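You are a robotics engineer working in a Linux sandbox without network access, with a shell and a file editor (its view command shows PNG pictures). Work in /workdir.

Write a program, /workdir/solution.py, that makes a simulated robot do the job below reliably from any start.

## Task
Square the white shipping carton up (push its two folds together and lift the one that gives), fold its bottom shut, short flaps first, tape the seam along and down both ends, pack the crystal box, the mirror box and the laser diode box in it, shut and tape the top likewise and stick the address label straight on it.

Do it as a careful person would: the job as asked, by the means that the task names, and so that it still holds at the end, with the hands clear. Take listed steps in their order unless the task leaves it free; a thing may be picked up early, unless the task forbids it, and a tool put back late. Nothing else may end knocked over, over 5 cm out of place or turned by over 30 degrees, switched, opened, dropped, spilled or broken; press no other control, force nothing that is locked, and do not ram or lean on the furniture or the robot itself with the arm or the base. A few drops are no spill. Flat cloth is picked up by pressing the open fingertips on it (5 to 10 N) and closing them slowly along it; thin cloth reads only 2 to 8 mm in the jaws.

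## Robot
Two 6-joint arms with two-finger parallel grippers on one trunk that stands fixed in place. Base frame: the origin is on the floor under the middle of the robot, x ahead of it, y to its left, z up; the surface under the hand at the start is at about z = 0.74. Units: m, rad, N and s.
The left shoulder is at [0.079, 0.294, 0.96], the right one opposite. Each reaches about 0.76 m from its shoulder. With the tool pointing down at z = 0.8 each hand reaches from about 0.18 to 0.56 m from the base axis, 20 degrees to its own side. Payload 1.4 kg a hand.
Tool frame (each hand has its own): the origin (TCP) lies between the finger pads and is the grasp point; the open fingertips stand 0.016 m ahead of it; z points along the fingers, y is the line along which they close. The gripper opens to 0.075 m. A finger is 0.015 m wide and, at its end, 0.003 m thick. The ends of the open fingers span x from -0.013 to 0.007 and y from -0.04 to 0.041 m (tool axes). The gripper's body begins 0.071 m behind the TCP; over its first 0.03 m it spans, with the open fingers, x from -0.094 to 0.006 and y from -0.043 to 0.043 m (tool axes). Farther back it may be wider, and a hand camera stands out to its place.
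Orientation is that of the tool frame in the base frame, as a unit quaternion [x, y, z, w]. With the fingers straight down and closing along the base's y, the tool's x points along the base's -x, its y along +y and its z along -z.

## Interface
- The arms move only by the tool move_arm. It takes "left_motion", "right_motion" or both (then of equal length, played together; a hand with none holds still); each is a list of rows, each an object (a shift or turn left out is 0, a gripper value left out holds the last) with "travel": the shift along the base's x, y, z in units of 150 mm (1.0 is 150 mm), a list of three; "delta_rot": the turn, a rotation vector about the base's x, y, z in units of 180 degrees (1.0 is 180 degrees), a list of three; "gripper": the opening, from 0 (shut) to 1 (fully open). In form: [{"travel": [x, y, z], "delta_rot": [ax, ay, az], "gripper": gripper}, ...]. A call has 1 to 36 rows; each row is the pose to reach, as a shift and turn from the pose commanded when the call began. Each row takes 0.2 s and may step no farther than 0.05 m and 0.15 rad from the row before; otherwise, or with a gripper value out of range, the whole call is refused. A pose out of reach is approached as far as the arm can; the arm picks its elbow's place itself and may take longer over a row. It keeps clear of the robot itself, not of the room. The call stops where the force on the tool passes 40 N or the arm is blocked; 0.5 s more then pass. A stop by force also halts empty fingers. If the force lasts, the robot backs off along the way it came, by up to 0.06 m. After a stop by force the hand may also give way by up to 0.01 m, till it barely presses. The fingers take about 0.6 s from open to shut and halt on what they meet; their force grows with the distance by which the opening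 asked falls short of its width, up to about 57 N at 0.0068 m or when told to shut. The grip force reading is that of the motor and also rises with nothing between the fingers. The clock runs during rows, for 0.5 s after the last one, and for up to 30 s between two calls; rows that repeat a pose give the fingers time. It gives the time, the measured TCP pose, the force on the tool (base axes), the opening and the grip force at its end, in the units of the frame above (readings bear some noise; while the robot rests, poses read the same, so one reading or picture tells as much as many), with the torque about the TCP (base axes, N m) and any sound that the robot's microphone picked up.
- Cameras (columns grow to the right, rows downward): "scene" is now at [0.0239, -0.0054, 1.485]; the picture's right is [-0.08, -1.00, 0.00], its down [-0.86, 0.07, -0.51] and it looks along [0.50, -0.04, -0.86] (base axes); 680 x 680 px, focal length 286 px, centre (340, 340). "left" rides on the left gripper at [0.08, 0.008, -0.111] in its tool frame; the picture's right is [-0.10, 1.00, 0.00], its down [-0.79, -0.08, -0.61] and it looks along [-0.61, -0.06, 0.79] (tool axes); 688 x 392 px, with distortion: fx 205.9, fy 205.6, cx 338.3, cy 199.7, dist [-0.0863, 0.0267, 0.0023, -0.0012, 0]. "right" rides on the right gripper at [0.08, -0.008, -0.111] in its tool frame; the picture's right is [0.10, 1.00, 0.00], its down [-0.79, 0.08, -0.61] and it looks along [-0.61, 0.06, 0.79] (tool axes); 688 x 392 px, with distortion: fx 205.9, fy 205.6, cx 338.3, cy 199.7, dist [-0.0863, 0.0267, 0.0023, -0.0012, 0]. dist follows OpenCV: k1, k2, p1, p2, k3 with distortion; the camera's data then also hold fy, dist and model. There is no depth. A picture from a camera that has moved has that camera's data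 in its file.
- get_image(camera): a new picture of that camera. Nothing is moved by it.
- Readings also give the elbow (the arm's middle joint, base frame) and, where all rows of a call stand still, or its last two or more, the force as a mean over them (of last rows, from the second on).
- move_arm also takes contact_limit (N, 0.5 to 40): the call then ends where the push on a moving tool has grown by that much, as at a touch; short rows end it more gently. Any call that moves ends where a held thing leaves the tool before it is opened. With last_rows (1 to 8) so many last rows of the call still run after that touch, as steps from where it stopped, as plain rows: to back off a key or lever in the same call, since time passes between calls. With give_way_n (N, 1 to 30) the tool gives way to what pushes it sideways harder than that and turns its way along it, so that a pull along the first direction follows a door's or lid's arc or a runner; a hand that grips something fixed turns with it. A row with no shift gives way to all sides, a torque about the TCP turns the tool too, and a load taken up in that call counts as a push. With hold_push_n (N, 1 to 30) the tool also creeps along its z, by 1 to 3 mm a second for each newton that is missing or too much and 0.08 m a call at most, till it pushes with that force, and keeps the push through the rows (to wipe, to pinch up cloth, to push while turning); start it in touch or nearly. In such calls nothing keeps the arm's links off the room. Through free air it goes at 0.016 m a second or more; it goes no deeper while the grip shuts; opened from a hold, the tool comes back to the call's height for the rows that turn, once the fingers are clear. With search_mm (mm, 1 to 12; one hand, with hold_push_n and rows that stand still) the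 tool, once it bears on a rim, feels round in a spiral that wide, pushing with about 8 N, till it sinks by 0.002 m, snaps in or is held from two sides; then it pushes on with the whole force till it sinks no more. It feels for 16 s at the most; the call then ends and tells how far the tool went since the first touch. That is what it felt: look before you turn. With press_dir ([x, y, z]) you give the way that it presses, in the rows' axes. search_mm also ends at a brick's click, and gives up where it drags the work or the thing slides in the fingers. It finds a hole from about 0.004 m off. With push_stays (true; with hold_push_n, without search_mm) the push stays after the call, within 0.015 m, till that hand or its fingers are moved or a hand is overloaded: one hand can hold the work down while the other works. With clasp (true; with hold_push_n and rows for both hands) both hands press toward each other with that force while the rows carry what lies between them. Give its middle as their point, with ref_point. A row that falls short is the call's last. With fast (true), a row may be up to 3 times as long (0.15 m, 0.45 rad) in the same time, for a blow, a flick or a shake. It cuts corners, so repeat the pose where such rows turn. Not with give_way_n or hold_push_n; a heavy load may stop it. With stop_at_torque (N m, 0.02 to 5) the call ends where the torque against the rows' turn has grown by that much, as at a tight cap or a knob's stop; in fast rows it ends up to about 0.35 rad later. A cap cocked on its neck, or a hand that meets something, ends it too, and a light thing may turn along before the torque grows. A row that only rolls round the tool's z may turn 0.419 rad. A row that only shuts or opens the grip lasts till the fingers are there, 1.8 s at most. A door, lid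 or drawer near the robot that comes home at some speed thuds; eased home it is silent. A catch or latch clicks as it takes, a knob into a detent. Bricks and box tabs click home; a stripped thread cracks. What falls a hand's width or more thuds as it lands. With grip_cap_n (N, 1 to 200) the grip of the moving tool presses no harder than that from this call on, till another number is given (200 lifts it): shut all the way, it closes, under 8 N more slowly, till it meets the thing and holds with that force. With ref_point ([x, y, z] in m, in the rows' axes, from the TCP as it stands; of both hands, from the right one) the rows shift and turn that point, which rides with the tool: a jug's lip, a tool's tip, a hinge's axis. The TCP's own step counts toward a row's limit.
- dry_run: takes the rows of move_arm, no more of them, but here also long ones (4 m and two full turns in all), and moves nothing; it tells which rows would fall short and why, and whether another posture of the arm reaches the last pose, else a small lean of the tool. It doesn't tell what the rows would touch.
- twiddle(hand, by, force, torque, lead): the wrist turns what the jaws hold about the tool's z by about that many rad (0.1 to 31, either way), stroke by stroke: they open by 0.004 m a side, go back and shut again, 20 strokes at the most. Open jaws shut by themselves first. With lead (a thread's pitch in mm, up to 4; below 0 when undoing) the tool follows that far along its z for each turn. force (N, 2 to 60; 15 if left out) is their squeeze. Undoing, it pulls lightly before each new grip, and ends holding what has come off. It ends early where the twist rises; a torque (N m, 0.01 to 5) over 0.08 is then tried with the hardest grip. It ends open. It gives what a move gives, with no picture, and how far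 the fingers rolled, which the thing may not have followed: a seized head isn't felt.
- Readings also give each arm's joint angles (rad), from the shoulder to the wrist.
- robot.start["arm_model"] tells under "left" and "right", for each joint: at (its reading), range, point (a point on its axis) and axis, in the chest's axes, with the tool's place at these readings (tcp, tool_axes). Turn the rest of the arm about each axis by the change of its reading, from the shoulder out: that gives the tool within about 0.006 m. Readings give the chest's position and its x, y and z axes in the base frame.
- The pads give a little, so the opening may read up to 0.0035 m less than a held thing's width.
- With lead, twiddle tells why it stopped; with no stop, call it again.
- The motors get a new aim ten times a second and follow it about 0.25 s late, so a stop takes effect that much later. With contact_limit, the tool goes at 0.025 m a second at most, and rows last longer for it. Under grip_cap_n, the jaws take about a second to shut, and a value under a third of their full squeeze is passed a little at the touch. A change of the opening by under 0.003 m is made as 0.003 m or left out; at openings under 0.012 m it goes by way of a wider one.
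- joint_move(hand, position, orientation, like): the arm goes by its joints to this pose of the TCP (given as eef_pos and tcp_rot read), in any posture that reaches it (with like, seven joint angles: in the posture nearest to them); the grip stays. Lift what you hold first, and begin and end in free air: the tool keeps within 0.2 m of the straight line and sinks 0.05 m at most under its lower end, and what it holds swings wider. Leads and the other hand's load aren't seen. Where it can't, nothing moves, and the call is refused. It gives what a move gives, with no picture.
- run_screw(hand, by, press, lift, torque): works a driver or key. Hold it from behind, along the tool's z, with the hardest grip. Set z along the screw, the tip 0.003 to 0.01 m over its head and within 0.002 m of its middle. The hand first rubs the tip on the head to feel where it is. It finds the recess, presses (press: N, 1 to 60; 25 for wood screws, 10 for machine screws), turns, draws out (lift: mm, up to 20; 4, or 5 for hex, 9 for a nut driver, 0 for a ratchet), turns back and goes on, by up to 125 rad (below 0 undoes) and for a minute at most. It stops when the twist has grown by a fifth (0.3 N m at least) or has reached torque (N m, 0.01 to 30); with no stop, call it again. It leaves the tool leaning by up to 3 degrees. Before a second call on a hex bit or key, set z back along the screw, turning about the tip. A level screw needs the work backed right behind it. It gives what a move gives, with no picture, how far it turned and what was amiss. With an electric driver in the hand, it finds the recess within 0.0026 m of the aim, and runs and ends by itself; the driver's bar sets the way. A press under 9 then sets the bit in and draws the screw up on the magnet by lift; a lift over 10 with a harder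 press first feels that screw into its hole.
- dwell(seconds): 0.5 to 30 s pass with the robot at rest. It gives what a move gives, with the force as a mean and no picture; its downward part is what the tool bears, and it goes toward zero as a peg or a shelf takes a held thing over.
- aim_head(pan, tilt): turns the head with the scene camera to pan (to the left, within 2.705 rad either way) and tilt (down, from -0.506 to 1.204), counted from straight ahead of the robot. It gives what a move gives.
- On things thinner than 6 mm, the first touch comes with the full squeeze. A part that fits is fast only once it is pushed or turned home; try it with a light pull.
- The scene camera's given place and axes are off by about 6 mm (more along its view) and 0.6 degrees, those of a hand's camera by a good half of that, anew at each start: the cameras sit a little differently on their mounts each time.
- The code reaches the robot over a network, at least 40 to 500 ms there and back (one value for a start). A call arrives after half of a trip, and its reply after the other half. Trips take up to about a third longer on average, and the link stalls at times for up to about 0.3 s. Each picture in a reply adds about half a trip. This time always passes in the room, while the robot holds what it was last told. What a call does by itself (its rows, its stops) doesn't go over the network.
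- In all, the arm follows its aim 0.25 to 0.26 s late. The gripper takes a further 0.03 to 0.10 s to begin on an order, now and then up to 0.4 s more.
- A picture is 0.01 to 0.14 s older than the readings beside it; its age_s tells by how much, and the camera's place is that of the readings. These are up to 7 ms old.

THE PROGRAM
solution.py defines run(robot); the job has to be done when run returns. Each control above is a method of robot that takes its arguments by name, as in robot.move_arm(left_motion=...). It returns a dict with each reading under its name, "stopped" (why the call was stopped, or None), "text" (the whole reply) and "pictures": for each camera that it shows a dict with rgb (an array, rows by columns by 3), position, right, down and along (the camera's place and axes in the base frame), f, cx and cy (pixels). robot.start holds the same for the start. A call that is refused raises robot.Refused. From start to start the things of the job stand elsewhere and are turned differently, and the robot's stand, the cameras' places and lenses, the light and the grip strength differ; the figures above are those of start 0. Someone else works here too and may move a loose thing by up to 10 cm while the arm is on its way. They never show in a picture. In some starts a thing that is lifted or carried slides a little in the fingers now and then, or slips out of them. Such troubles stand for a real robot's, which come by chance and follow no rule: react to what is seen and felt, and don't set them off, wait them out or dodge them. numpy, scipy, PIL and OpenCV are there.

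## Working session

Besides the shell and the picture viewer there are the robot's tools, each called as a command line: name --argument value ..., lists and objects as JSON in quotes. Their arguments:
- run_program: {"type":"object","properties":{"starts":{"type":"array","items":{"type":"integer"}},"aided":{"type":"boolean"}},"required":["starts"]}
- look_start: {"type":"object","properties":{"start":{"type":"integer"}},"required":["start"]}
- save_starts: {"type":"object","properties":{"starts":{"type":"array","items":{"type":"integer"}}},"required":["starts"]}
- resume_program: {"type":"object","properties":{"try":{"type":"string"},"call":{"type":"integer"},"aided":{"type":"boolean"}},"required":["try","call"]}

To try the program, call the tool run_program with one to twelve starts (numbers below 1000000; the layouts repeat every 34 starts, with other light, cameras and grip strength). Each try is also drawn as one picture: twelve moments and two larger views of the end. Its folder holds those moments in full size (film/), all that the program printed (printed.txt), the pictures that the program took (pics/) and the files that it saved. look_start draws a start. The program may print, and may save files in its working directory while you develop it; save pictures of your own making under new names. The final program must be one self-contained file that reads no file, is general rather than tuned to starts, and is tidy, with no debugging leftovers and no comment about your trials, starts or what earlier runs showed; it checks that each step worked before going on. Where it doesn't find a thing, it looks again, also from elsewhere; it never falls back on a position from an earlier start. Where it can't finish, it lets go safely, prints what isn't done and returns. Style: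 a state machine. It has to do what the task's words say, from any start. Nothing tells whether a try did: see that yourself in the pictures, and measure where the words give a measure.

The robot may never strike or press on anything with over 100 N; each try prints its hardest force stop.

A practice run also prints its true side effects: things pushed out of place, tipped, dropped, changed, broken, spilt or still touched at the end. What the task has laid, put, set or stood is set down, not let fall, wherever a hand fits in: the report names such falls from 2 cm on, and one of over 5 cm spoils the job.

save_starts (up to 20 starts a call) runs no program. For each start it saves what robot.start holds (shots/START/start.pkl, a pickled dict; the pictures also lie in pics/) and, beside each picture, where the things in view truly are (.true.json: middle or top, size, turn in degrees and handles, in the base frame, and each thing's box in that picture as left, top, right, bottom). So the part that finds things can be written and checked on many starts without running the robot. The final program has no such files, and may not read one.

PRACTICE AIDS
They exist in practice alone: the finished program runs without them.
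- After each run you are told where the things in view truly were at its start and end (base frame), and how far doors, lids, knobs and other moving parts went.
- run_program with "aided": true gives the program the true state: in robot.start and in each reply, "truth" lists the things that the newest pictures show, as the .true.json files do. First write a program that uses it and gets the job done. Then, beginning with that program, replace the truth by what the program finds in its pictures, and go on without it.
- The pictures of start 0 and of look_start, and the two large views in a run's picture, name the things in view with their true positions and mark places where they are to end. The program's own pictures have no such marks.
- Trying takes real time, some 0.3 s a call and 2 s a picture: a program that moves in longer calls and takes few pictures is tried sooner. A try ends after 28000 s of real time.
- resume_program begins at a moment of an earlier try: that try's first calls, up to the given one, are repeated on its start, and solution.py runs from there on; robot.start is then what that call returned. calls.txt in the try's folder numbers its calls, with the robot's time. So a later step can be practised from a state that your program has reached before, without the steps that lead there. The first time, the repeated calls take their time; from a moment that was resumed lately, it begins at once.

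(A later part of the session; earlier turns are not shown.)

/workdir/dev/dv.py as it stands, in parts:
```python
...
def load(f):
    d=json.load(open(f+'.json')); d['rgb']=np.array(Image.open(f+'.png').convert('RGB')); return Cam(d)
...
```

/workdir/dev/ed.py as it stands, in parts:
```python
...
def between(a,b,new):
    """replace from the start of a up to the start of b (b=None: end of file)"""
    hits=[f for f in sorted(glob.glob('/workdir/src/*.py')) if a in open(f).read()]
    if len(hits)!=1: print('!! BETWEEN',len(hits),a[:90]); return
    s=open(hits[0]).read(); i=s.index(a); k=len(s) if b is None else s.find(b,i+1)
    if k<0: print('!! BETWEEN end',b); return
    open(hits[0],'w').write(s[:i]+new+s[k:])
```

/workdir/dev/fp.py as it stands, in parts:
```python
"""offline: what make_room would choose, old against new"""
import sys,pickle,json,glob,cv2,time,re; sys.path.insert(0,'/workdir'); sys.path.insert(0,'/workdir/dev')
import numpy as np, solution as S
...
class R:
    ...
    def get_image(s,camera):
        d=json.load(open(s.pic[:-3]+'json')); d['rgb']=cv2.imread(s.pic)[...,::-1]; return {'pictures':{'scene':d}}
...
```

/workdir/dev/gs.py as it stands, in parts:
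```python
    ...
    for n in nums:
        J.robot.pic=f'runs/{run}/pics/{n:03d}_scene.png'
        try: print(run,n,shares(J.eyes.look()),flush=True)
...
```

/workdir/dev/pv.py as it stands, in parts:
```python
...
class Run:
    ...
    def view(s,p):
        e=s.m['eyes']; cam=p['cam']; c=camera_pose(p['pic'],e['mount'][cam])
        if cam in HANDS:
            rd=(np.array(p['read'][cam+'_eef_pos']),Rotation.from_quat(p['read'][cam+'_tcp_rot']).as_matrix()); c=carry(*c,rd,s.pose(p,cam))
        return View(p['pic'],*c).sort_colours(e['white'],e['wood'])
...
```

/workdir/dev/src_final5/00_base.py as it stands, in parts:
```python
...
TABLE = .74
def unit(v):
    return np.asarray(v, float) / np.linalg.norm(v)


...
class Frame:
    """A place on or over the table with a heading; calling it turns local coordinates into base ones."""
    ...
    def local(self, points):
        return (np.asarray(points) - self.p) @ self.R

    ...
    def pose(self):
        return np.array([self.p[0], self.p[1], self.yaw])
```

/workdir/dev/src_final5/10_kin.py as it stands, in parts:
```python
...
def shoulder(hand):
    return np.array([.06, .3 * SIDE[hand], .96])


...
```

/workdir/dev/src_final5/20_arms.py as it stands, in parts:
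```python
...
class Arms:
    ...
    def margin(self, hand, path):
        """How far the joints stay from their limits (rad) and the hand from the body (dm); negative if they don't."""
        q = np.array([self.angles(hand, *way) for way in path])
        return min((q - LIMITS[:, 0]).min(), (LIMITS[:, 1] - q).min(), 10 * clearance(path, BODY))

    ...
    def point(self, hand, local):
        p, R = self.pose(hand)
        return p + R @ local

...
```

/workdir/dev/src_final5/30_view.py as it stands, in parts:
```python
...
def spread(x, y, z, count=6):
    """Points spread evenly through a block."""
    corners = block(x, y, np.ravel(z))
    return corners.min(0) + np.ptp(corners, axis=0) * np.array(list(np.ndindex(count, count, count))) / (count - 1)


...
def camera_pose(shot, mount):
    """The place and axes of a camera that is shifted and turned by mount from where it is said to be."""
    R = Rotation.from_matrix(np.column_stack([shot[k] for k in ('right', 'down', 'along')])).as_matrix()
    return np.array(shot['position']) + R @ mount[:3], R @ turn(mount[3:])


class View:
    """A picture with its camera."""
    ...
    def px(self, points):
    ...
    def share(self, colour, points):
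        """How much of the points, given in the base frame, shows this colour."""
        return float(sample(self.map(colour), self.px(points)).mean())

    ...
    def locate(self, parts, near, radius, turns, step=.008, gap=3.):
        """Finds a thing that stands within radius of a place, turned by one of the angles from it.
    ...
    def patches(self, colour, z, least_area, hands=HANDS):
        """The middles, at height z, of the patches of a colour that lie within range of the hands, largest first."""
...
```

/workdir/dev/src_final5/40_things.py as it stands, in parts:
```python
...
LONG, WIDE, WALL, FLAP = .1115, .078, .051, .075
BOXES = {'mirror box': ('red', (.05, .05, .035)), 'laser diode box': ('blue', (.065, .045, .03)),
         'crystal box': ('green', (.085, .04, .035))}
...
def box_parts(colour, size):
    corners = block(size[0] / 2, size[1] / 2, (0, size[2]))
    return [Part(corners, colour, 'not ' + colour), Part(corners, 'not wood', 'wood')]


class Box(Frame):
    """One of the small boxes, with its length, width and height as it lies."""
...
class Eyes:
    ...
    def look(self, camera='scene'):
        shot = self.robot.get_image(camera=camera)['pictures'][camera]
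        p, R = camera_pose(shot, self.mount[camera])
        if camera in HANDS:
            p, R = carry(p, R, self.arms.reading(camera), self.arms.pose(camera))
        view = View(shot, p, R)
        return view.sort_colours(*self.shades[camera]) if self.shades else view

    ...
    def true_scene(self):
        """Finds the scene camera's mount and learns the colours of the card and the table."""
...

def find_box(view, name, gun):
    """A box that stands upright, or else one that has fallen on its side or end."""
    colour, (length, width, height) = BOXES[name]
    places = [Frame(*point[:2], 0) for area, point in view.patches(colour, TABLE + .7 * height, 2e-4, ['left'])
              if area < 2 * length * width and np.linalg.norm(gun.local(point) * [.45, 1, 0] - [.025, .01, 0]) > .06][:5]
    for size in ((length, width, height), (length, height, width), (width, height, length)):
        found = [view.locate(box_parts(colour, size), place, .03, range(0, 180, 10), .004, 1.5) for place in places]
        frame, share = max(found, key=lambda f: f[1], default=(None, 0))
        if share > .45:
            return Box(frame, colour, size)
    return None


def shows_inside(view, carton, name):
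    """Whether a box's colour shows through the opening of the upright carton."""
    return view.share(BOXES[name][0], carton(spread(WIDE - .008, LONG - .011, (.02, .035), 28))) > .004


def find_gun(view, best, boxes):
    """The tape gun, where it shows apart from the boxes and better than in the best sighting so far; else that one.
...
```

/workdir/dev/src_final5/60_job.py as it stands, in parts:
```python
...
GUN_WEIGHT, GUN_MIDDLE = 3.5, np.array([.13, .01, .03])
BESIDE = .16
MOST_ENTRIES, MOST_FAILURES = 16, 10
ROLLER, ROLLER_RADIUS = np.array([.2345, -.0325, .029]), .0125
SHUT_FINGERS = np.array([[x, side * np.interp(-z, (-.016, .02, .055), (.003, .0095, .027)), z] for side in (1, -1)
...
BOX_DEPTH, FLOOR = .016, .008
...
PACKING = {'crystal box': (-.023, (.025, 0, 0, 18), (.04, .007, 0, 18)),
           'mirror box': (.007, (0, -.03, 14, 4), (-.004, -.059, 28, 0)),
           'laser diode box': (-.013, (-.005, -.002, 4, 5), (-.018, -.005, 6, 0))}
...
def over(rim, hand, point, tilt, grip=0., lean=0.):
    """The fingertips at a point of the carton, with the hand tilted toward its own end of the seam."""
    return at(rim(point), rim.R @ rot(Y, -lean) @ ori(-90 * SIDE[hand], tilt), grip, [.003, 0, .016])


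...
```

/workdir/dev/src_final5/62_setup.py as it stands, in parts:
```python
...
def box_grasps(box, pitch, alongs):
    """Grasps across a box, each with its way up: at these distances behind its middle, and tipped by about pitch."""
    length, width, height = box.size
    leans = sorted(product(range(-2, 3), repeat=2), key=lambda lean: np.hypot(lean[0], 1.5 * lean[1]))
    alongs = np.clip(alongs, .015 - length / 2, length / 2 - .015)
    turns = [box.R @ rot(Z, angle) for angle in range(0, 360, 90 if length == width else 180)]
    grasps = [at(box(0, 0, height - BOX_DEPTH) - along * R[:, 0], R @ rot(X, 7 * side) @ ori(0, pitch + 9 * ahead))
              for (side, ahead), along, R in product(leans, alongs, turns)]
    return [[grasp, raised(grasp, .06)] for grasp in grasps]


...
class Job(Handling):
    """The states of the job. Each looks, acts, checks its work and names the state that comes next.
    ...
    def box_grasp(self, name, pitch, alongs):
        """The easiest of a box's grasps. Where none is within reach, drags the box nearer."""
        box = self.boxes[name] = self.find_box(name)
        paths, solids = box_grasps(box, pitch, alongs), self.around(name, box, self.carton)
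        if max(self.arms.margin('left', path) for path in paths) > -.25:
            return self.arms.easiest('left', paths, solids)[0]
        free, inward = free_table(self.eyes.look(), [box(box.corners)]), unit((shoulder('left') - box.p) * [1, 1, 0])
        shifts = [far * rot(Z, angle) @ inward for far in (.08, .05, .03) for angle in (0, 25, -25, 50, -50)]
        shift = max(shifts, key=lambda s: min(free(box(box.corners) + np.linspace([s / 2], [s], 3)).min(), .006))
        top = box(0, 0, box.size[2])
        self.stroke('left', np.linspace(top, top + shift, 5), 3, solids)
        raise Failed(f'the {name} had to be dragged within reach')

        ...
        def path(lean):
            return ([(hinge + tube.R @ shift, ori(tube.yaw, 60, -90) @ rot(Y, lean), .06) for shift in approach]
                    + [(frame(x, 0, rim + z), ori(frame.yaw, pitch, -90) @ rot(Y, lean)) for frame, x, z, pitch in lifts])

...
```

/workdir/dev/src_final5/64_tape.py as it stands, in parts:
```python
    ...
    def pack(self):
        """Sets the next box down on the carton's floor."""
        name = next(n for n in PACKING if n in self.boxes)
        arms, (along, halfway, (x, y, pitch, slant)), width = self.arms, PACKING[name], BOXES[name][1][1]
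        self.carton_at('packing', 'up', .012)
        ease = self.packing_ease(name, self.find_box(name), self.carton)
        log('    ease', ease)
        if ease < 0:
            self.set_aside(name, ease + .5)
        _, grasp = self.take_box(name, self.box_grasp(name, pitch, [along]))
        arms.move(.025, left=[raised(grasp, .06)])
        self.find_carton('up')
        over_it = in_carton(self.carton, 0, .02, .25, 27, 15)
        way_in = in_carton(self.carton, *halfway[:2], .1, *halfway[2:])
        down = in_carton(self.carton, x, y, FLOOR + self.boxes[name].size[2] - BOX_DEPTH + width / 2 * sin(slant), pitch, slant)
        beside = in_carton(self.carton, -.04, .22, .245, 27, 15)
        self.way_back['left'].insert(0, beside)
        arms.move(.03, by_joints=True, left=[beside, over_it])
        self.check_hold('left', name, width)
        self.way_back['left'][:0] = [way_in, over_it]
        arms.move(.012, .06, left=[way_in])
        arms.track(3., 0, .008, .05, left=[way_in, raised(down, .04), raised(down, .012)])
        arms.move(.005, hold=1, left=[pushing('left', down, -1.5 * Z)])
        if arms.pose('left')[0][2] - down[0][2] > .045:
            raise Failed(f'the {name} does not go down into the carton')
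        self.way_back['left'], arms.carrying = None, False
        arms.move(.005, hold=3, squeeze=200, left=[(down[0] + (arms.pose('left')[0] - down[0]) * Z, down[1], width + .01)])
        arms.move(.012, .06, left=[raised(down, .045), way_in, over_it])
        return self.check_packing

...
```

View /tmp/t.png

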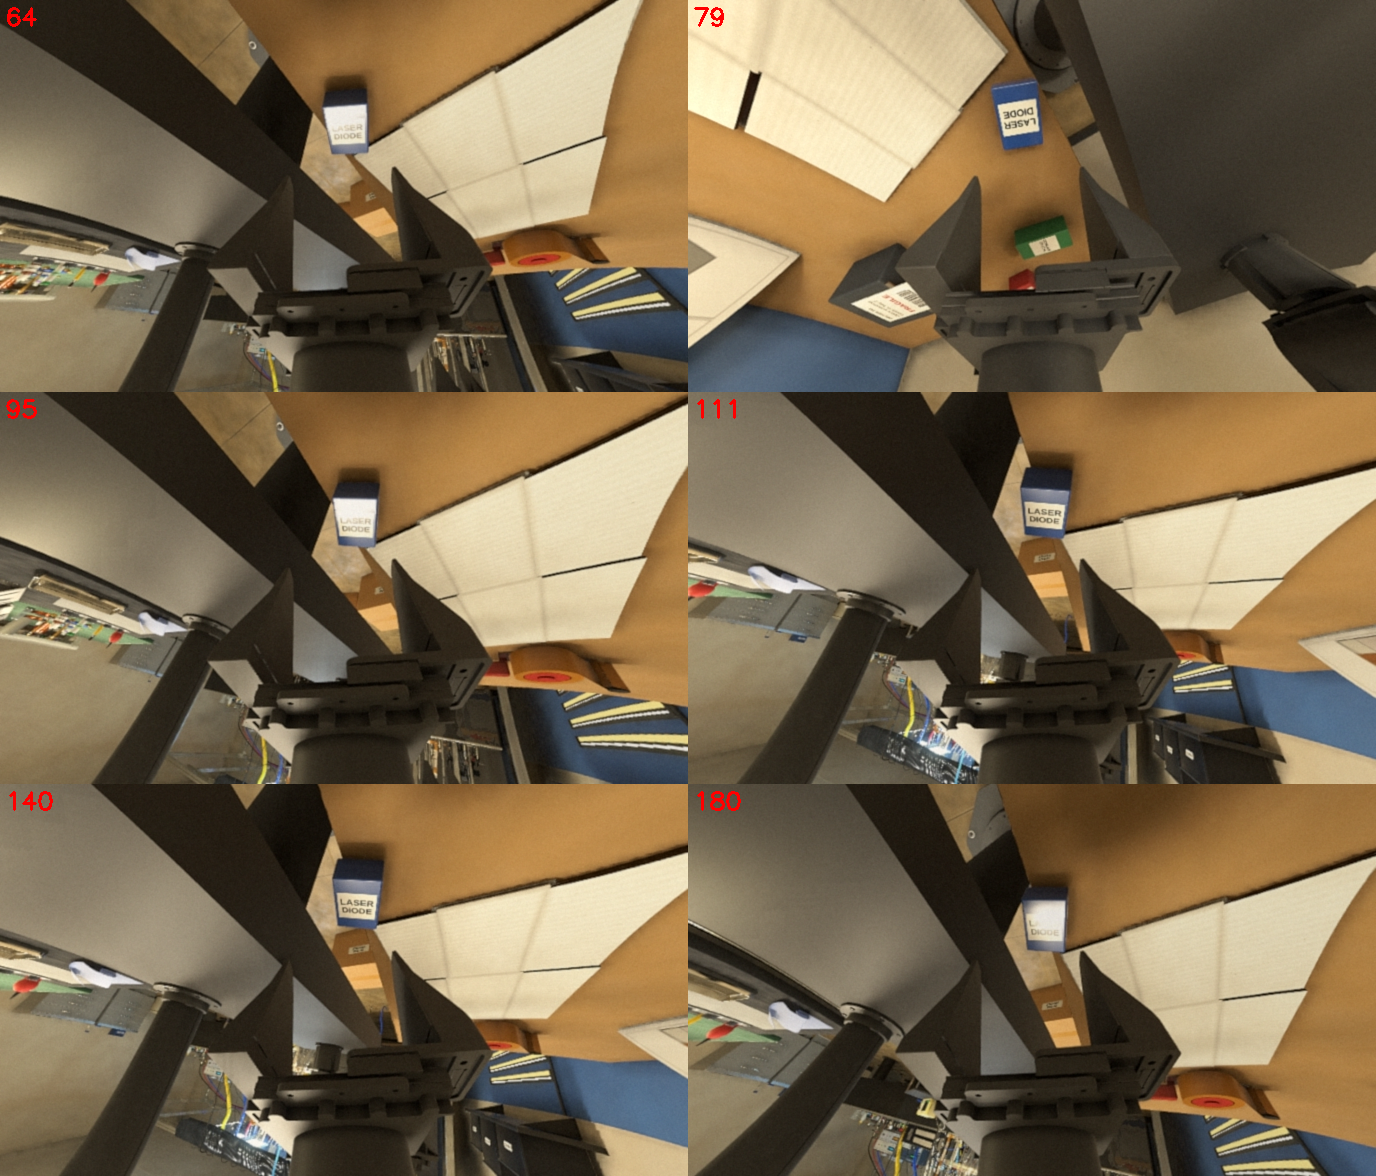

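```bash
cd /workdir; cat > /tmp/o.py <<'E'
import sys; sys.path.insert(0,'/workdir/dev')
from fp import *
def hv(p):
    d=json.load(open(p[:-3]+'json')); d['rgb']=cv2.imread(p)[...,::-1]; return View(d,*camera_pose(d,np.zeros(6)))
run='runs/188_start243/pics/'
J=Job(R()); J.robot.pic=run+'003_scene.png'; J.eyes.true_scene()
colour,(l,w,h)=BOXES['laser diode box']
ims=[]
for n in (584,599,600,602):
    J.robot.pic=run+f'{n}_scene.png'; v=J.eyes.look()
    places=[Frame(*point[:2], 0) for area, point in v.patches(colour, TABLE + .7 * h, 2e-4, ['left']) if area<2*l*w][:5]
    for size in ((l,w,h),(l,h,w),(w,h,l)):
        f,s=max([v.locate(box_parts(colour,size),p,.03,range(0,180,10),.004,1.5) for p in places],key=lambda f:f[1]); print(n,size,f.pose.round(3),round(s,2))
u=v.px(np.array([.448,.271,.77])).astype(int)
a=cv2.resize(cv2.imread(J.robot.pic)[u[1]-49:u[1]+49,u[0]-49:u[0]+49],(392,392),interpolation=cv2.INTER_CUBIC)
cv2.imwrite('/tmp/t.png',np.hstack([a,cv2.imread(run+'605_left.png')]))
E
python3 /tmp/o.py; cat dev/harness.py | head -70
```

```text
584 (0.065, 0.045, 0.03) [ 0.453  0.277 41.927] 0.54
584 (0.065, 0.03, 0.045) [  0.442   0.277 169.641] 0.35
584 (0.045, 0.03, 0.065) [  0.442   0.268 145.89 ] 0.92
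599 (0.065, 0.045, 0.03) [ 0.453  0.278 42.164] 0.52
599 (0.065, 0.03, 0.045) [  0.444   0.28  159.429] 0.46
599 (0.045, 0.03, 0.065) [  0.442   0.269 158.809] 0.92
600 (0.065, 0.045, 0.03) [ 0.453  0.278 41.906] 0.5
600 (0.065, 0.03, 0.045) [  0.444   0.28  158.715] 0.46
600 (0.045, 0.03, 0.065) [  0.442   0.268 145.925] 0.92
602 (0.065, 0.045, 0.03) [ 0.453  0.278 41.843] 0.52
602 (0.065, 0.03, 0.045) [  0.444   0.28  158.827] 0.46
602 (0.045, 0.03, 0.065) [  0.442   0.268 158.53 ] 0.92


# ======== development harness (not in the final program)
import pickle as _pk, base64 as _b64, traceback as _tb, sys as _sys
_LOG = open('log.txt', 'w'); _MEM = []; _T = {}; _J = [None]; _N = [0]; _H = ['']
def log(*a): print(*a, file=_LOG, flush=True)
def _trs():
    T = {k.replace('white shipping ', ''): v for k, v in _T.items()}; o = ''
    if 'carton' in T: t = T['carton']; o += f"C{t['centre']} y{t['yaw']:.0f} t{t['tilt']}"
    A = {k.split()[1][:2] + k.split()[2][0]: t['now'] for k, t in T.items() if 'now' in t}
    if 'carton right wall' in T and 'carton' in T and abs(T['carton right wall']['centre'][2] - t['centre'][2]) > .001: o += f" rz{T['carton right wall']['centre'][2]}"
    if 'baw' in A: o += f" w{180 - A['baw']:.0f}"
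    if 'address label' in T and 'label' in _who(): t = T['address label']; return f"L{t['centre']} y{t['yaw']} t{t.get('tilt')} " + o[:22]
    for k in sorted(A, key=lambda k: k[::-1]):
        if k[2] != 'w' and abs(A[k]) > 2.5 and not (_J[0].end == 'top' and k[2] == 'b' and abs(A[k] - 90) < 2): o += f' {k}={A[k]:.0f}'
    return o
def _trc():
    t = _T.get('white shipping carton')
    if not t: return ''
    c = np.array(t['centre']); yaw = t['yaw'] + 90
    if t['tilt'] > 45: c = c + rot(Z, yaw) @ [.0765, 0, 0]
    return f"T({c[0]:.3f},{c[1]:.3f},{yaw:.1f})"
def _ff(f): return 'None' if f is None else f'({f.p[0]:.3f},{f.p[1]:.3f},{f.yaw:.1f})'
_USUAL = {'stopped', 'text', 'heard', 'truth', 'pictures'}
class _Rob:
    def __init__(s, r): s.r = r; s.start = r.start; s.Refused = r.Refused; s.t = r.start['time_s']
    def __getattr__(s, k):
        f = getattr(s.r, k)
        def g(**kw):
            o = f(**kw); _N[0] += 1; s.t = o.get('time_s', s.t)
            _H[0] += str(o.get('heard', '') or '')
            if k == 'dry_run': log('   dry', [str(v)[:90] for kk, v in o.items() if 'short' in kk])
            if k == 'move_arm':
                _odd = {kk: str(v)[:200] for kk, v in o.items() if kk not in _USUAL and kk not in s.start and v and 'allow a turn' not in kk and 'mean force' not in kk}
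                if _odd and not o['stopped']: log('   ODD', _odd)
                if o['stopped']: log('   STOP', {kk: v for kk, v in o.items() if kk not in ('text', 'truth', 'pictures', 'arm_model')})
                _w = [round(float(np.linalg.norm(o[h + '_wrist_force']))) for h in HANDS]
                if max(_w) > 26: log('   W', _w, [np.round(o[h + '_wrist_force']).astype(int).tolist() for h in HANDS])
            for t in o.get('truth') or ():
                if t['name'] in ('leaflet', 'label feeder') and t['name'] in _T and (np.linalg.norm(np.subtract(t['centre'], _T[t['name']]['centre'])) > .0015 or abs(t['yaw'] - _T[t['name']]['yaw']) > 1): log('   MOVED', t['name'], t['centre'], t['yaw'], _who())
            if o.get('truth'): _T.update({t['name']: t for t in o['truth']})
            if k == 'move_arm' and MOST_ROWS < 36 and 'red tape gun' in _T:
                p, R = np.array(o['right_eef_pos']), Rotation.from_quat(o['right_tcp_rot']).as_matrix(); t = _T['red tape gun']
                log('     H', round(s.t, 1), np.round(p, 3), np.round(R.T @ (np.array(t['centre']) - p) * 1e3), t['centre'], t.get('tilt'), o['right_finger_gap'], o['right_grip_force'], o.get('heard', ''))
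            if k == 'get_image' and KEEP: _PICS.append(dict(t=s.t, cam=kw['camera'], pic=o['pictures'][kw['camera']], truth=dict(_T), who=_who(), read={k: v for k, v in _J[0].arms.last.items() if k.startswith(('left_', 'right_'))}))
            return o
        return g
_PICS = []
def _who():
    f = _sys._getframe(2); L = []
    while f:
        if isinstance(f.f_locals.get('self'), Handling) and f.f_code.co_name not in ('run', 'w'): L.append(f'{f.f_code.co_name}:{f.f_lineno}')
        f = f.f_back
    return '<'.join(L[:2])
_mv = Arms.move
def _move(s, *a, **k):
    _H[0] = ''
    try: _mv(s, *a, **k)
    finally:
        o = f'  {_N[0]} [{s.robot.t:.0f}] {_who()}'
        for h in HANDS:
            if h in k:
                p, R = s.pose(h); g = s.goal[h]
                o += f" {h[0]} e{np.round((p - g[0]) * 1e3).astype(int).tolist()} a{np.degrees(np.linalg.norm(rotvec(R @ g[1].T))):.0f} F{np.round(s.push(h)).astype(int).tolist()} g{s.gap(h) * 1e3:.0f} m{np.degrees(s.margin(h, [g])):.0f}"
                lag = (s.aim[h][0] - s.reading(h)[0]) * 1e3
                if np.linalg.norm(lag) > 46: o += f' LAG{np.linalg.norm(lag):.0f}'
        if s.carrying:
            for n, t in _T.items():
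                for h in HANDS:
                    if _J[0].way_back[h] and ('gun' in n) == (h == 'right') and 'carton' not in n and 'label' not in n:
```

View /tmp/t.png

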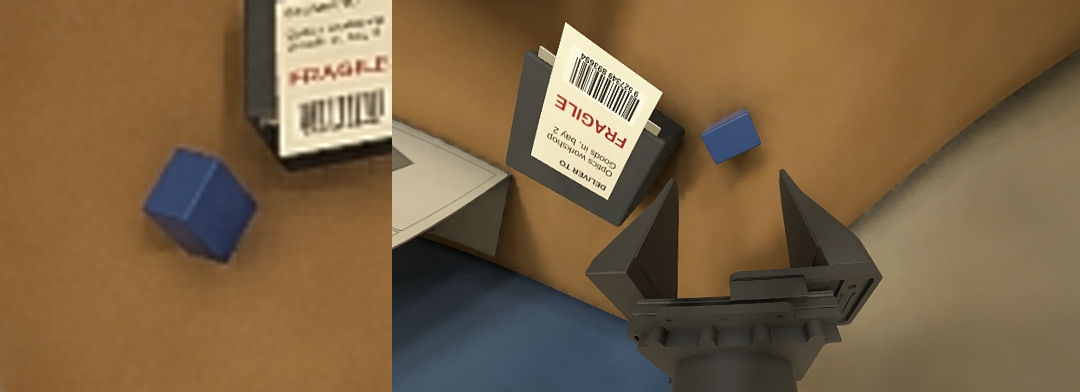

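```bash
cd /workdir; cat > solution.py <<'E'
import numpy as np, cv2
def run(robot):
    s=robot.start
    print({k:v for k,v in s.items() if k.startswith('left') or 'reach' in k or k=='stopped'})
    r=robot.get_image(camera='left'); robot.get_image(camera='scene')
    print([ (t['name'],t['centre'],t['yaw'],t.get('tilt')) for t in r.get('truth',[]) if 'diode' in t['name']])
E
```

```text
(no output)
```

resume_program --try "188_start252" --call 67 --aided true

```text
start 252: the program ran to its end; ended at 115 s after 2 calls; force stops 0; side effects: pk diode is still touched; picture: runs/189_start252/film.png
truly, at the start (base frame, m): white shipping carton middle [0.347, -0.098, 0.742], turned -78.0 degrees; crystal box middle [0.295, 0.219, 0.757], turned 78.0 degrees; white shipping carton inside top [0.303, -0.107, 0.818], turned -78.0 degrees; mirror box middle [0.384, 0.075, 0.757], turned -153.0 degrees; laser diode box middle [0.225, 0.036, 0.755], turned -24.0 degrees; address label middle [0.535, 0.155, 0.815], turned -97.0 degrees; white shipping carton left bottom flap middle [0.256, -0.08, 0.748], turned to 0.0 degrees (shut 90.0, open 0.0); white shipping carton front bottom flap middle [0.26, -0.115, 0.742], turned to 0.0 degrees (shut 90.0, open 0.0); label feeder middle [0.561, 0.152, 0.777], turned -97.0 degrees; white shipping carton left wall middle [0.34, -0.063, 0.748], turned to 2.0 degrees (shut 90.0, open 0.0); white shipping carton left top flap middle [0.423, -0.046, 0.748], turned to 0.0 degrees (shut 90.0, open 0.0); white shipping carton back bottom flap middle [0.29, -0.262, 0.751], turned to 0.0 degrees (shut 90.0, open 0.0); white shipping carton front top flap middle [0.434, -0.08, 0.742], turned to 0.0 degrees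 (shut 90.0, open 0.0); white shipping carton back wall middle [0.377, -0.245, 0.751], turned to 178.0 degrees (shut 90.0, open 0.0); white shipping carton back top flap middle [0.464, -0.227, 0.751], turned to 0.0 degrees (shut 90.0, open 0.0)
truly, at the end (base frame, m): white shipping carton middle [0.347, -0.098, 0.742], turned -78.0 degrees; crystal box middle [0.295, 0.219, 0.757], turned 78.0 degrees; white shipping carton inside top [0.303, -0.107, 0.818], turned -78.0 degrees; mirror box middle [0.393, 0.322, 0.757], turned -176.0 degrees; laser diode box middle [0.214, 0.039, 0.755], turned -24.0 degrees; address label middle [0.535, 0.155, 0.815], turned -97.0 degrees; white shipping carton left bottom flap middle [0.256, -0.08, 0.748], turned to 0.0 degrees (shut 90.0, open 0.0); white shipping carton left wall middle [0.34, -0.063, 0.748], turned to 2.0 degrees (shut 90.0, open 0.0); white shipping carton front bottom flap middle [0.26, -0.115, 0.742], turned to 0.0 degrees (shut 90.0, open 0.0); white shipping carton left top flap middle [0.423, -0.046, 0.748], turned to 0.0 degrees (shut 90.0, open 0.0); white shipping carton front top flap middle [0.434, -0.08, 0.742], turned to 0.0 degrees (shut 90.0, open 0.0); white shipping carton back bottom flap middle [0.29, -0.262, 0.751], turned to 0.0 degrees (shut 90.0, open 0.0); white shipping carton back wall middle [0.377, -0.245, 0.751], turned to 178.0 degrees (shut 90.0, open 0.0); red tape gun middle [0.418, -0.451, 0.769], turned 5.0 degrees; label feeder middle [0.561, 0.152, 0.777], turned -97.0 degrees; white shipping carton back top flap middle [0.464, -0.227, 0.751], turned to 0.0 degrees (shut 90.0, open 0.0)
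truly, parts that move: white shipping carton left bottom flap turns from 90 (shut) to 0 (open) degrees: 0 at the start, 0 to 0 on the way, 0 at the end; white shipping carton front bottom flap turns from 90 (shut) to 0 (open) degrees: 0 at the start, 0 to 0 on the way, 0 at the end; white shipping carton left wall turns from 90 (shut) to 0 (open) degrees: 2 at the start, 2 to 2 on the way, 2 at the end; white shipping carton left top flap turns from 90 (shut) to 0 (open) degrees: 0 at the start, 0 to 0 on the way, 0 at the end; white shipping carton back bottom flap turns from 90 (shut) to 0 (open) degrees: 0 at the start, 0 to 0 on the way, 0 at the end; white shipping carton front top flap turns from 90 (shut) to 0 (open) degrees: 0 at the start, 0 to 0 on the way, 0 at the end; white shipping carton back wall turns from 90 (shut) to 0 (open) degrees: 178 at the start, 178 to 178 on the way, 178 at the end; white shipping carton back top flap turns from 90 (shut) to 0 (open) degrees: 0 at the start, 0 to 0 on the way, 0 at the end
{'stopped': None, 'left_eef_pos': [0.2398, 0.0469, 0.7883], 'left_tcp_rot': [-0.528, 0.847, 0.035, -0.052], 'left_wrist_force': [0.6, -1.0, 1.4], 'left_mean force': [0.02, -0.01, 0.13], 'left_moment': [0.0, -0.01, 0.02], 'left_finger_gap': 0.0008, 'left_grip_force': 0.0, 'left_joint angles': [0.773, 0.436, 0.0, 2.138, 0.66, 1.487, 1.883], 'left_elbow': [0.154, 0.2081, 1.199], "left joints allow a turn about the tool's z of": [3.316, 0.0]}
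[('laser diode box', [0.214, 0.039, 0.755], -24.0, 0)]
```

resume_program --try "188_start252" --call 80 --aided true

```text
start 252: the program ran to its end; ended at 141 s after 2 calls; force stops 0; side effects: pk diode is still touched; picture: runs/190_start252/film.png
truly, at the start (base frame, m): white shipping carton middle [0.347, -0.098, 0.742], turned -78.0 degrees; crystal box middle [0.295, 0.219, 0.757], turned 78.0 degrees; white shipping carton inside top [0.303, -0.107, 0.818], turned -78.0 degrees; mirror box middle [0.384, 0.075, 0.757], turned -153.0 degrees; laser diode box middle [0.225, 0.036, 0.755], turned -24.0 degrees; address label middle [0.535, 0.155, 0.815], turned -97.0 degrees; white shipping carton left bottom flap middle [0.256, -0.08, 0.748], turned to 0.0 degrees (shut 90.0, open 0.0); white shipping carton front bottom flap middle [0.26, -0.115, 0.742], turned to 0.0 degrees (shut 90.0, open 0.0); label feeder middle [0.561, 0.152, 0.777], turned -97.0 degrees; white shipping carton left wall middle [0.34, -0.063, 0.748], turned to 2.0 degrees (shut 90.0, open 0.0); white shipping carton left top flap middle [0.423, -0.046, 0.748], turned to 0.0 degrees (shut 90.0, open 0.0); white shipping carton back bottom flap middle [0.29, -0.262, 0.751], turned to 0.0 degrees (shut 90.0, open 0.0); white shipping carton front top flap middle [0.434, -0.08, 0.742], turned to 0.0 degrees (shut 90.0, open 0.0); white shipping carton back wall middle [0.377, -0.245, 0.751], turned to 178.0 degrees (shut 90.0, open 0.0); white shipping carton back top flap middle [0.464, -0.227, 0.751], turned to 0.0 degrees (shut 90.0, open 0.0)
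truly, at the end (base frame, m): white shipping carton middle [0.347, -0.098, 0.742], turned -78.0 degrees; crystal box middle [0.295, 0.219, 0.757], turned 78.0 degrees; white shipping carton inside top [0.303, -0.107, 0.818], turned -78.0 degrees; mirror box middle [0.393, 0.322, 0.757], turned -176.0 degrees; laser diode box middle [0.2, 0.039, 0.755], turned -14.0 degrees; address label middle [0.535, 0.155, 0.815], turned -97.0 degrees; white shipping carton left bottom flap middle [0.256, -0.08, 0.748], turned to 0.0 degrees (shut 90.0, open 0.0); white shipping carton left wall middle [0.34, -0.063, 0.748], turned to 2.0 degrees (shut 90.0, open 0.0); white shipping carton front bottom flap middle [0.26, -0.115, 0.742], turned to 0.0 degrees (shut 90.0, open 0.0); white shipping carton left top flap middle [0.423, -0.046, 0.748], turned to 0.0 degrees (shut 90.0, open 0.0); white shipping carton front top flap middle [0.434, -0.08, 0.742], turned to 0.0 degrees (shut 90.0, open 0.0); white shipping carton back bottom flap middle [0.29, -0.262, 0.751], turned to 0.0 degrees (shut 90.0, open 0.0); red tape gun middle [0.418, -0.451, 0.769], turned 5.0 degrees; white shipping carton back wall middle [0.377, -0.245, 0.751], turned to 178.0 degrees (shut 90.0, open 0.0); label feeder middle [0.561, 0.152, 0.777], turned -97.0 degrees; white shipping carton back top flap middle [0.464, -0.227, 0.751], turned to 0.0 degrees (shut 90.0, open 0.0)
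truly, parts that move: white shipping carton left bottom flap turns from 90 (shut) to 0 (open) degrees: 0 at the start, 0 to 0 on the way, 0 at the end; white shipping carton front bottom flap turns from 90 (shut) to 0 (open) degrees: 0 at the start, 0 to 0 on the way, 0 at the end; white shipping carton left wall turns from 90 (shut) to 0 (open) degrees: 2 at the start, 2 to 2 on the way, 2 at the end; white shipping carton left top flap turns from 90 (shut) to 0 (open) degrees: 0 at the start, 0 to 0 on the way, 0 at the end; white shipping carton back bottom flap turns from 90 (shut) to 0 (open) degrees: 0 at the start, 0 to 0 on the way, 0 at the end; white shipping carton front top flap turns from 90 (shut) to 0 (open) degrees: 0 at the start, 0 to 0 on the way, 0 at the end; white shipping carton back wall turns from 90 (shut) to 0 (open) degrees: 178 at the start, 178 to 178 on the way, 178 at the end; white shipping carton back top flap turns from 90 (shut) to 0 (open) degrees: 0 at the start, 0 to 0 on the way, 0 at the end
{'stopped': None, 'left_eef_pos': [0.2323, 0.0535, 0.7884], 'left_tcp_rot': [0.796, 0.572, -0.199, 0.006], 'left_wrist_force': [0.8, -1.1, 2.8], 'left_mean force': [0.45, -0.11, 1.02], 'left_moment': [0.02, -0.01, 0.03], 'left_finger_gap': 0.0, 'left_grip_force': 2.4, 'left_joint angles': [0.862, 0.461, 0.0, 2.07, 0.634, 1.171, -1.038], 'left_elbow': [0.15, 0.1961, 1.196], "left joints allow a turn about the tool's z of": [0.873, -3.316]}
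[('laser diode box', [0.2, 0.039, 0.755], -14.0, 0)]
```

```bash
cd /workdir; python3 dev/build.py; cat > /tmp/o.py <<'E'
import sys; sys.path.insert(0,'/workdir/dev')
from fp import *
def hv(p):
    d=json.load(open(p[:-3]+'json')); d['rgb']=cv2.imread(p)[...,::-1]; return View(d,*camera_pose(d,np.zeros(6)))
run='runs/188_start252/pics/'
J=Job(R()); J.robot.pic=run+'003_scene.png'; J.eyes.true_scene()
colour,(l,w,h)=BOXES['laser diode box']
ims=[]
for n in (8,58,72,89,105):
    J.robot.pic=run+f'{n:03d}_scene.png'; v=J.eyes.look()
    places=[Frame(*point[:2], 0) for area, point in v.patches(colour, TABLE + .7 * h, 2e-4, ['left']) if area<2*l*w][:5]
    u=v.px(np.array([.22,.036,.76])).astype(int); cut=lambda im:cv2.resize(im[u[1]-35:u[1]+35,u[0]-35:u[0]+35],(280,280),interpolation=cv2.INTER_CUBIC)
    a=cut(cv2.imread(J.robot.pic))
    for size in ((l,w,h),(l,h,w),(w,h,l)):
        f,s=max([v.locate(box_parts(colour,size),p,.03,range(0,180,10),.004,1.5) for p in places],key=lambda f:f[1]); print(n,size,f.pose.round(3),round(s,2))
    ims.append(np.vstack([a,cut((np.dstack([v.colours['blue'],v.colours['wood'],0*v.colours['wood']])*255).astype(np.uint8))]))
cv2.imwrite('/tmp/t.png',np.hstack(ims))
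E
python3 /tmp/o.py
```

```text
8 (0.065, 0.045, 0.03) [2.2700e-01 3.6000e-02 5.8979e+01] 0.44
8 (0.065, 0.03, 0.045) [2.270e-01 4.000e-02 6.456e+01] 0.6
8 (0.045, 0.03, 0.065) [2.2200e-01 4.0000e-02 6.3112e+01] 0.42
58 (0.065, 0.045, 0.03) [2.2600e-01 3.6000e-02 6.1585e+01] 0.44
58 (0.065, 0.03, 0.045) [2.2700e-01 4.0000e-02 6.4535e+01] 0.58
58 (0.045, 0.03, 0.065) [2.2200e-01 4.0000e-02 6.3345e+01] 0.42
72 (0.065, 0.045, 0.03) [2.2700e-01 3.6000e-02 5.9412e+01] 0.42
72 (0.065, 0.03, 0.045) [2.2700e-01 3.9000e-02 6.4446e+01] 0.62
72 (0.045, 0.03, 0.065) [2.2200e-01 4.0000e-02 6.3533e+01] 0.4
89 (0.065, 0.045, 0.03) [2.2000e-01 4.1000e-02 6.3902e+01] 0.4
89 (0.065, 0.03, 0.045) [2.2000e-01 4.1000e-02 6.6062e+01] 0.54
89 (0.045, 0.03, 0.065) [2.1500e-01 4.1000e-02 6.3163e+01] 0.42
105 (0.065, 0.045, 0.03) [1.9900e-01 4.0000e-02 7.7569e+01] 0.52
105 (0.065, 0.03, 0.045) [2.0100e-01 3.9000e-02 8.0854e+01] 0.46
105 (0.045, 0.03, 0.065) [1.93000e-01 5.20000e-02 1.64962e+02] 0.35
```

View /tmp/t.png

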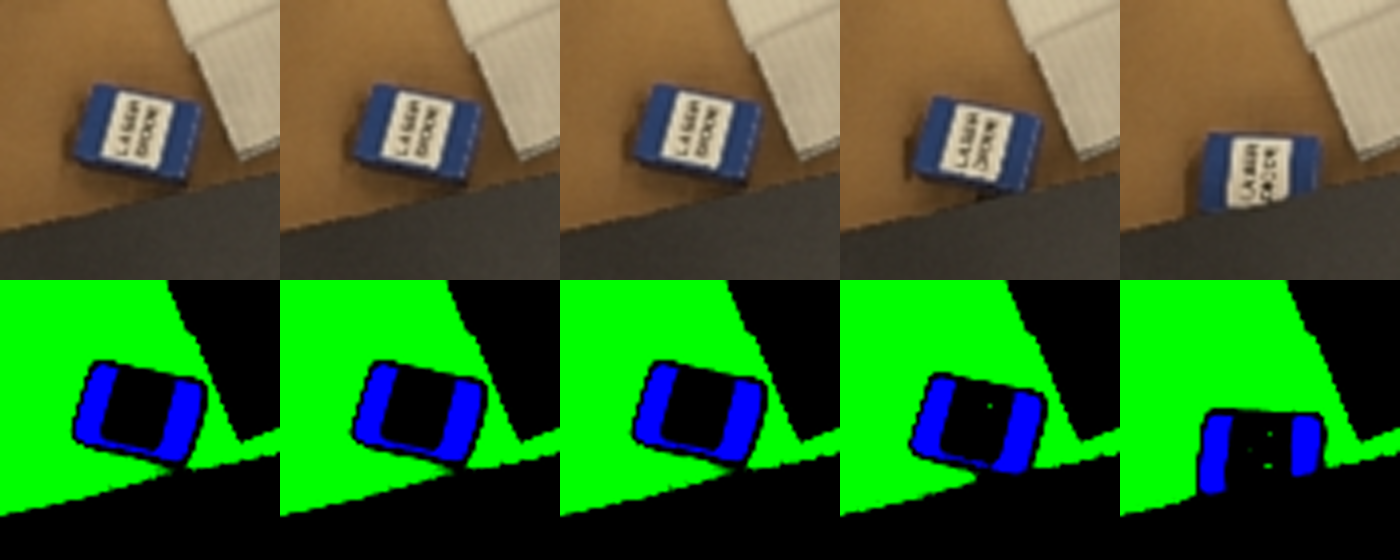

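```bash
cd /workdir; cat > /tmp/o.py <<'E'
import sys; sys.path.insert(0,'/workdir/dev')
from fp import *
def stats(v,name,gun):
    colour,(l,w,h)=BOXES[name]
    places=[Frame(*point[:2], 0) for area, point in v.patches(colour, TABLE + .7 * h, 2e-4, ['left']) if area<2*l*w and np.linalg.norm(gun.local(point) * [.45, 1, 0] - [.025, .01, 0]) > .06][:5]
    o=[]
    for size in ((l,w,h),(l,h,w),(w,h,l)):
        f,s=max([v.locate(box_parts(colour,size),p,.03,range(0,180,10),.004,1.5) for p in places],key=lambda f:f[1],default=(None,0))
        o.append((s, v.share('grey',f(spread(.008,.008,size[2]))) if f else 0))
    return ' '.join(f'{s:.2f}/{t:.1f}' for s,t in o)
runs=[d for d in sorted(glob.glob('runs/*')) if glob.glob(d+'/pics/009_scene.png')]
for d in runs[int(sys.argv[1])::2]:
    J=Job(R()); J.robot.pic=d+'/pics/003_scene.png'
    try: J.eyes.true_scene()
    except Exception as e: continue
    J.robot.pic=d+'/pics/009_scene.png'; v=J.eyes.look(); gun=find_gun(v,(None,None,.45),[])[0] or Frame(0,-.6,0)
    print(d[5:],' | '.join(stats(v,n,gun) for n in BOXES),flush=True)
E
(python3 /tmp/o.py 0 > /tmp/o0.txt 2>&1 & python3 /tmp/o.py 1 > /tmp/o1.txt 2>&1; wait); sort /tmp/o0.txt /tmp/o1.txt
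```

```text
167_start217 0.83/0.9 0.92/1.0 0.92/1.0 | 0.79/1.0 0.62/1.0 0.42/0.9 | 0.88/1.0 0.90/1.0 0.42/0.1
167_start218 0.62/1.0 0.67/1.0 0.67/1.0 | 0.58/1.0 0.65/1.0 0.48/0.9 | 0.65/1.0 0.72/1.0 0.42/0.5
167_start220 0.83/1.0 0.58/1.0 0.58/1.0 | 0.85/1.0 0.75/1.0 0.38/0.8 | 0.82/1.0 0.70/1.0 0.42/0.5
167_start222 0.73/1.0 0.69/1.0 0.69/1.0 | 0.75/1.0 0.69/1.0 0.44/1.0 | 0.87/1.0 0.83/1.0 0.38/0.0
168_start220 0.71/1.0 0.62/1.0 0.62/1.0 | 0.81/1.0 0.75/1.0 0.38/0.8 | 0.82/1.0 0.70/1.0 0.42/0.5
171_start223 0.65/1.0 0.65/0.9 0.65/0.9 | 0.69/1.0 0.44/0.8 0.56/0.7 | 0.89/1.0 0.73/1.0 0.42/0.6
171_start224 0.73/1.0 0.58/1.0 0.58/1.0 | 0.69/1.0 0.73/1.0 0.44/0.7 | 0.83/1.0 0.79/1.0 0.38/0.4
171_start225 0.83/0.9 0.56/0.8 0.56/0.8 | 0.67/0.8 0.50/0.9 0.63/0.9 | 0.73/1.0 0.77/1.0 0.35/0.1
171_start226 0.83/1.0 0.79/1.0 0.79/1.0 | 0.83/1.0 0.69/1.0 0.38/1.0 | 0.86/1.0 0.88/1.0 0.40/0.2
172_start229 0.77/0.9 0.60/0.6 0.60/0.6 | 0.90/0.8 0.88/0.8 0.44/0.7 | 0.90/1.0 0.88/1.0 0.42/0.0
172_start230 0.58/1.0 0.54/1.0 0.54/1.0 | 0.69/1.0 0.58/1.0 0.65/0.9 | 0.69/1.0 0.58/1.0 0.58/0.6
172_start231 0.81/1.0 0.54/1.0 0.54/1.0 | 0.79/1.0 0.83/1.0 0.48/0.9 | 0.89/1.0 0.89/1.0 0.35/0.0
172_start232 0.65/1.0 0.62/0.8 0.62/0.8 | 0.73/1.0 0.56/0.8 0.65/0.8 | 0.85/1.0 0.90/1.0 0.42/0.0
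172_start233 0.77/1.0 0.65/0.8 0.65/0.8 | 0.79/1.0 0.50/1.0 0.65/0.9 | 0.88/1.0 0.89/1.0 0.44/0.4
172_start234 0.82/1.0 0.62/0.8 0.62/0.8 | 0.81/1.0 0.56/0.9 0.54/0.9 | 0.83/1.0 0.88/1.0 0.40/0.0
173_start223 0.75/1.0 0.62/0.9 0.62/0.9 | 0.71/1.0 0.44/0.8 0.52/0.6 | 0.87/1.0 0.77/1.0 0.46/0.6
173_start229 0.73/0.8 0.58/0.8 0.58/0.8 | 0.88/0.9 0.88/0.9 0.46/0.7 | 0.90/1.0 0.90/1.0 0.42/0.0
173_start234 0.82/1.0 0.62/0.8 0.62/0.8 | 0.85/1.0 0.60/1.0 0.54/0.9 | 0.80/1.0 0.87/1.0 0.40/0.0
174_start235 0.77/0.9 0.77/0.9 0.77/0.9 | 0.81/0.9 0.75/0.9 0.50/0.9 | 0.78/1.0 0.62/1.0 0.43/0.8
174_start236 0.65/1.0 0.58/0.8 0.58/0.8 | 0.83/1.0 0.73/1.0 0.54/1.0 | 0.71/1.0 0.71/1.0 0.56/0.6
174_start238 0.79/1.0 0.73/1.0 0.73/1.0 | 0.85/1.0 0.71/1.0 0.48/0.9 | 0.79/1.0 0.88/1.0 0.44/0.0
174_start239 0.50/1.0 0.52/1.0 0.52/1.0 | 0.77/1.0 0.48/1.0 0.44/0.9 | 0.69/1.0 0.50/1.0 0.42/0.6
174_start240 0.79/1.0 0.90/1.0 0.90/1.0 | 0.88/1.0 0.54/1.0 0.71/0.9 | 0.88/1.0 0.81/1.0 0.40/0.0
174_start241 0.81/1.0 0.58/0.9 0.58/0.9 | 0.81/1.0 0.52/1.0 0.46/0.5 | 0.83/1.0 0.70/1.0 0.44/0.8
174_start242 0.75/1.0 0.69/0.8 0.69/0.8 | 0.90/1.0 0.71/1.0 0.46/0.9 | 0.90/1.0 0.88/1.0 0.40/0.1
175_start238 0.83/1.0 0.69/1.0 0.69/1.0 | 0.81/1.0 0.75/1.0 0.48/0.9 | 0.79/1.0 0.88/1.0 0.42/0.0
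187_start243 0.75/1.0 0.81/1.0 0.81/1.0 | 0.79/1.0 0.92/1.0 0.46/0.6 | 0.70/1.0 0.56/1.0 0.60/0.6
187_start244 0.83/1.0 0.85/1.0 0.85/1.0 | 0.81/1.0 0.62/1.0 0.50/0.9 | 0.71/1.0 0.56/1.0 0.42/0.9
187_start245 0.73/0.9 0.75/0.8 0.75/0.8 | 0.92/0.8 0.62/0.8 0.50/0.7 | 0.79/1.0 0.71/1.0 0.62/1.0
187_start246 0.73/0.9 0.54/0.9 0.54/0.9 | 0.88/0.8 0.62/0.9 0.62/0.9 | 0.77/1.0 0.65/1.0 0.73/0.7
187_start248 0.85/1.0 0.77/0.9 0.77/0.9 | 0.77/1.0 0.50/0.8 0.62/0.8 | 0.69/1.0 0.58/1.0 0.62/0.7
188_start243 0.73/1.0 0.85/1.0 0.85/1.0 | 0.75/1.0 0.92/1.0 0.46/0.6 | 0.73/1.0 0.59/1.0 0.65/0.6
188_start249 0.81/1.0 0.62/1.0 0.62/1.0 | 0.79/1.0 0.60/1.0 0.42/1.0 | 0.65/1.0 0.63/1.0 0.44/1.0
188_start250 0.62/0.9 0.52/0.9 0.52/0.9 | 0.90/0.9 0.71/0.9 0.38/0.9 | 0.88/1.0 0.90/1.0 0.35/0.0
188_start251 0.77/1.0 0.90/1.0 0.90/1.0 | 0.79/1.0 0.60/1.0 0.44/1.0 | 0.84/1.0 0.88/1.0 0.40/0.0
188_start252 0.67/1.0 0.71/1.0 0.71/1.0 | 0.48/1.0 0.58/1.0 0.42/0.9 | 0.81/1.0 0.72/1.0 0.36/0.4
```

```bash
cd /workdir; python3 - <<'E'
import sys; sys.path.insert(0,'dev'); from ed import *
between("def find_box(view, name, gun):","def shows_inside(",'''def find_box(view, name, gun):
    """A box that stands upright, with its white tag on top, or else one that has fallen over."""
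    def sighting(*size):
        found = [view.locate(box_parts(colour, size), place, .03, range(0, 180, 10), .004, 1.5) for place in places]
        frame, share = max(found, key=lambda f: f[1], default=(None, 0))
        return frame and Box(frame, colour, size), share

    colour, (length, width, height) = BOXES[name]
    places = [Frame(*point[:2], 0) for area, point in view.patches(colour, TABLE + .7 * height, 2e-4, ['left'])
              if area < 2 * length * width and np.linalg.norm(gun.local(point) * [.45, 1, 0] - [.025, .01, 0]) > .06][:5]
    box, share = sighting(length, width, height)
    if share > .38 and view.share('grey', box(spread(.008, .008, height))) > .7:
        return box
    box, share = max((box, share), sighting(length, height, width), sighting(width, height, length), key=lambda f: f[1])
    return box if share > .45 else None


''')
sub('''    """Grasps across a box, each with its way up: at these distances behind its middle, and tipped by about pitch."""
    length, width, height = box.size
''','''    """Grasps across a box, each with its way up: at these distances behind its middle, and tipped by about pitch.

    However the box lies, they are as high above the table as for an upright one.
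    """
    length, width, height = *box.size[:2], min(box.size)
''')
sub("FLOOR + self.boxes[name].size[2] - BOX_DEPTH","FLOOR + height - BOX_DEPTH")
sub("""        arms, (along, halfway, (x, y, pitch, slant)), width = self.arms, PACKING[name], BOXES[name][1][1]
""","""        arms, (along, halfway, (x, y, pitch, slant)), (_, width, height) = self.arms, PACKING[name], BOXES[name][1]
""")
sub('''        """The easiest of a box's grasps. Where none is within reach, drags the box nearer."""''',
    '''        """The easiest of a box's grasps. Where none is within reach or three have failed, drags the box instead."""''')
sub("""        if max(self.arms.margin('left', path) for path in paths) > -.25:
""","""        if max(self.arms.margin('left', path) for path in paths) > -.25 and len(self.arms.failed_grasps['left']) < 3:
""")
sub("unit((shoulder('left') - box.p) * [1, 1, 0])","unit((HANDY - box.p) * [1, 1, 0])")
sub("""        top = box(0, 0, box.size[2])
""","""        top, self.arms.failed_grasps['left'] = box(0, 0, box.size[2]), []
""")
sub("BESIDE = .16\n","BESIDE = .16\nHANDY = np.array([.33, .25, TABLE])\n")
E
python3 dev/build.py; sed -n 1,30p src/60_job.py; grep -n "class Frame" -A32 src/00_base.py; grep -n "'left'" src/64_tape.py | grep take
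```

```text
# ---------------------------------------------------------------- the job

BOX_SQUEEZE = 13.
HANDLE_WIDTH, HANDLE_GRASP = .022, np.array([.006, .002, .025])
GUN_WEIGHT, GUN_MIDDLE = 3.5, np.array([.13, .01, .03])
BESIDE = .16
HANDY = np.array([.33, .25, TABLE])
MOST_ENTRIES, MOST_FAILURES = 16, 10
ROLLER, ROLLER_RADIUS = np.array([.2345, -.0325, .029]), .0125
SHUT_FINGERS = np.array([[x, side * np.interp(-z, (-.016, .02, .055), (.003, .0095, .027)), z] for side in (1, -1)
                         for z in np.arange(.016, -.04, -.004) for x in (.006, .9 * z - .024)])
HOLD_Y, ROLLING_FORCE = .075, 5.5
LEFT_TIP = np.array([0, OPEN / 2, .016])
RIM = {'bottom': .175, 'top': .103}
STANDS = {'bottom': (.005, .015), 'packing': (-.015, .035), 'top': (.02, -.035)}
BOX_DEPTH, FLOOR = .016, .008
LABEL_SHIFT = .028
# The heights and forces of one pat on the label.
PAT = ((.012, 0), (.002, 0), (0, 7), (0, 7), (.002, 0), (.012, 0))
# For each box: where along it the fingers take it; (x, y, pitch, slant) of the fingertips halfway in and on the floor.
PACKING = {'crystal box': (-.023, (.025, 0, 0, 18), (.04, .007, 0, 18)),
           'mirror box': (.007, (0, -.03, 14, 4), (-.004, -.059, 28, 0)),
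           'laser diode box': (-.013, (-.005, -.002, 4, 5), (-.018, -.005, 6, 0))}


def on_fold(tube, opening, x, inward, above):
    """A point near the fold that rises as the lying tube opens."""
    return tube(x, -LONG - .15 * cos(opening) + inward, .15 * sin(opening) + above)
55:class Frame:
56-    """A place on or over the table with a heading; calling it turns local coordinates into base ones."""
57-
58-    def __init__(self, x, y, yaw, z=TABLE):
59-        self.p, self.yaw, self.R = np.array([x, y, z], float), float(yaw), rot(Z, yaw)
60-
61-    def __call__(self, x, y=None, z=0.):
62-        return self.p + np.asarray(x if y is None else [x, y, z], float) @ self.R.T
63-
64-    def local(self, points):
65-        return (np.asarray(points) - self.p) @ self.R
66-
67-    def raised(self, height):
68-        return Frame(*self.p[:2], self.yaw, self.p[2] + height)
69-
70-    def off(self, other):
71-        return np.linalg.norm((self.p - other.p)[:2])
72-
73-    @property
74-    def pose(self):
75-        return np.array([self.p[0], self.p[1], self.yaw])
76-
```

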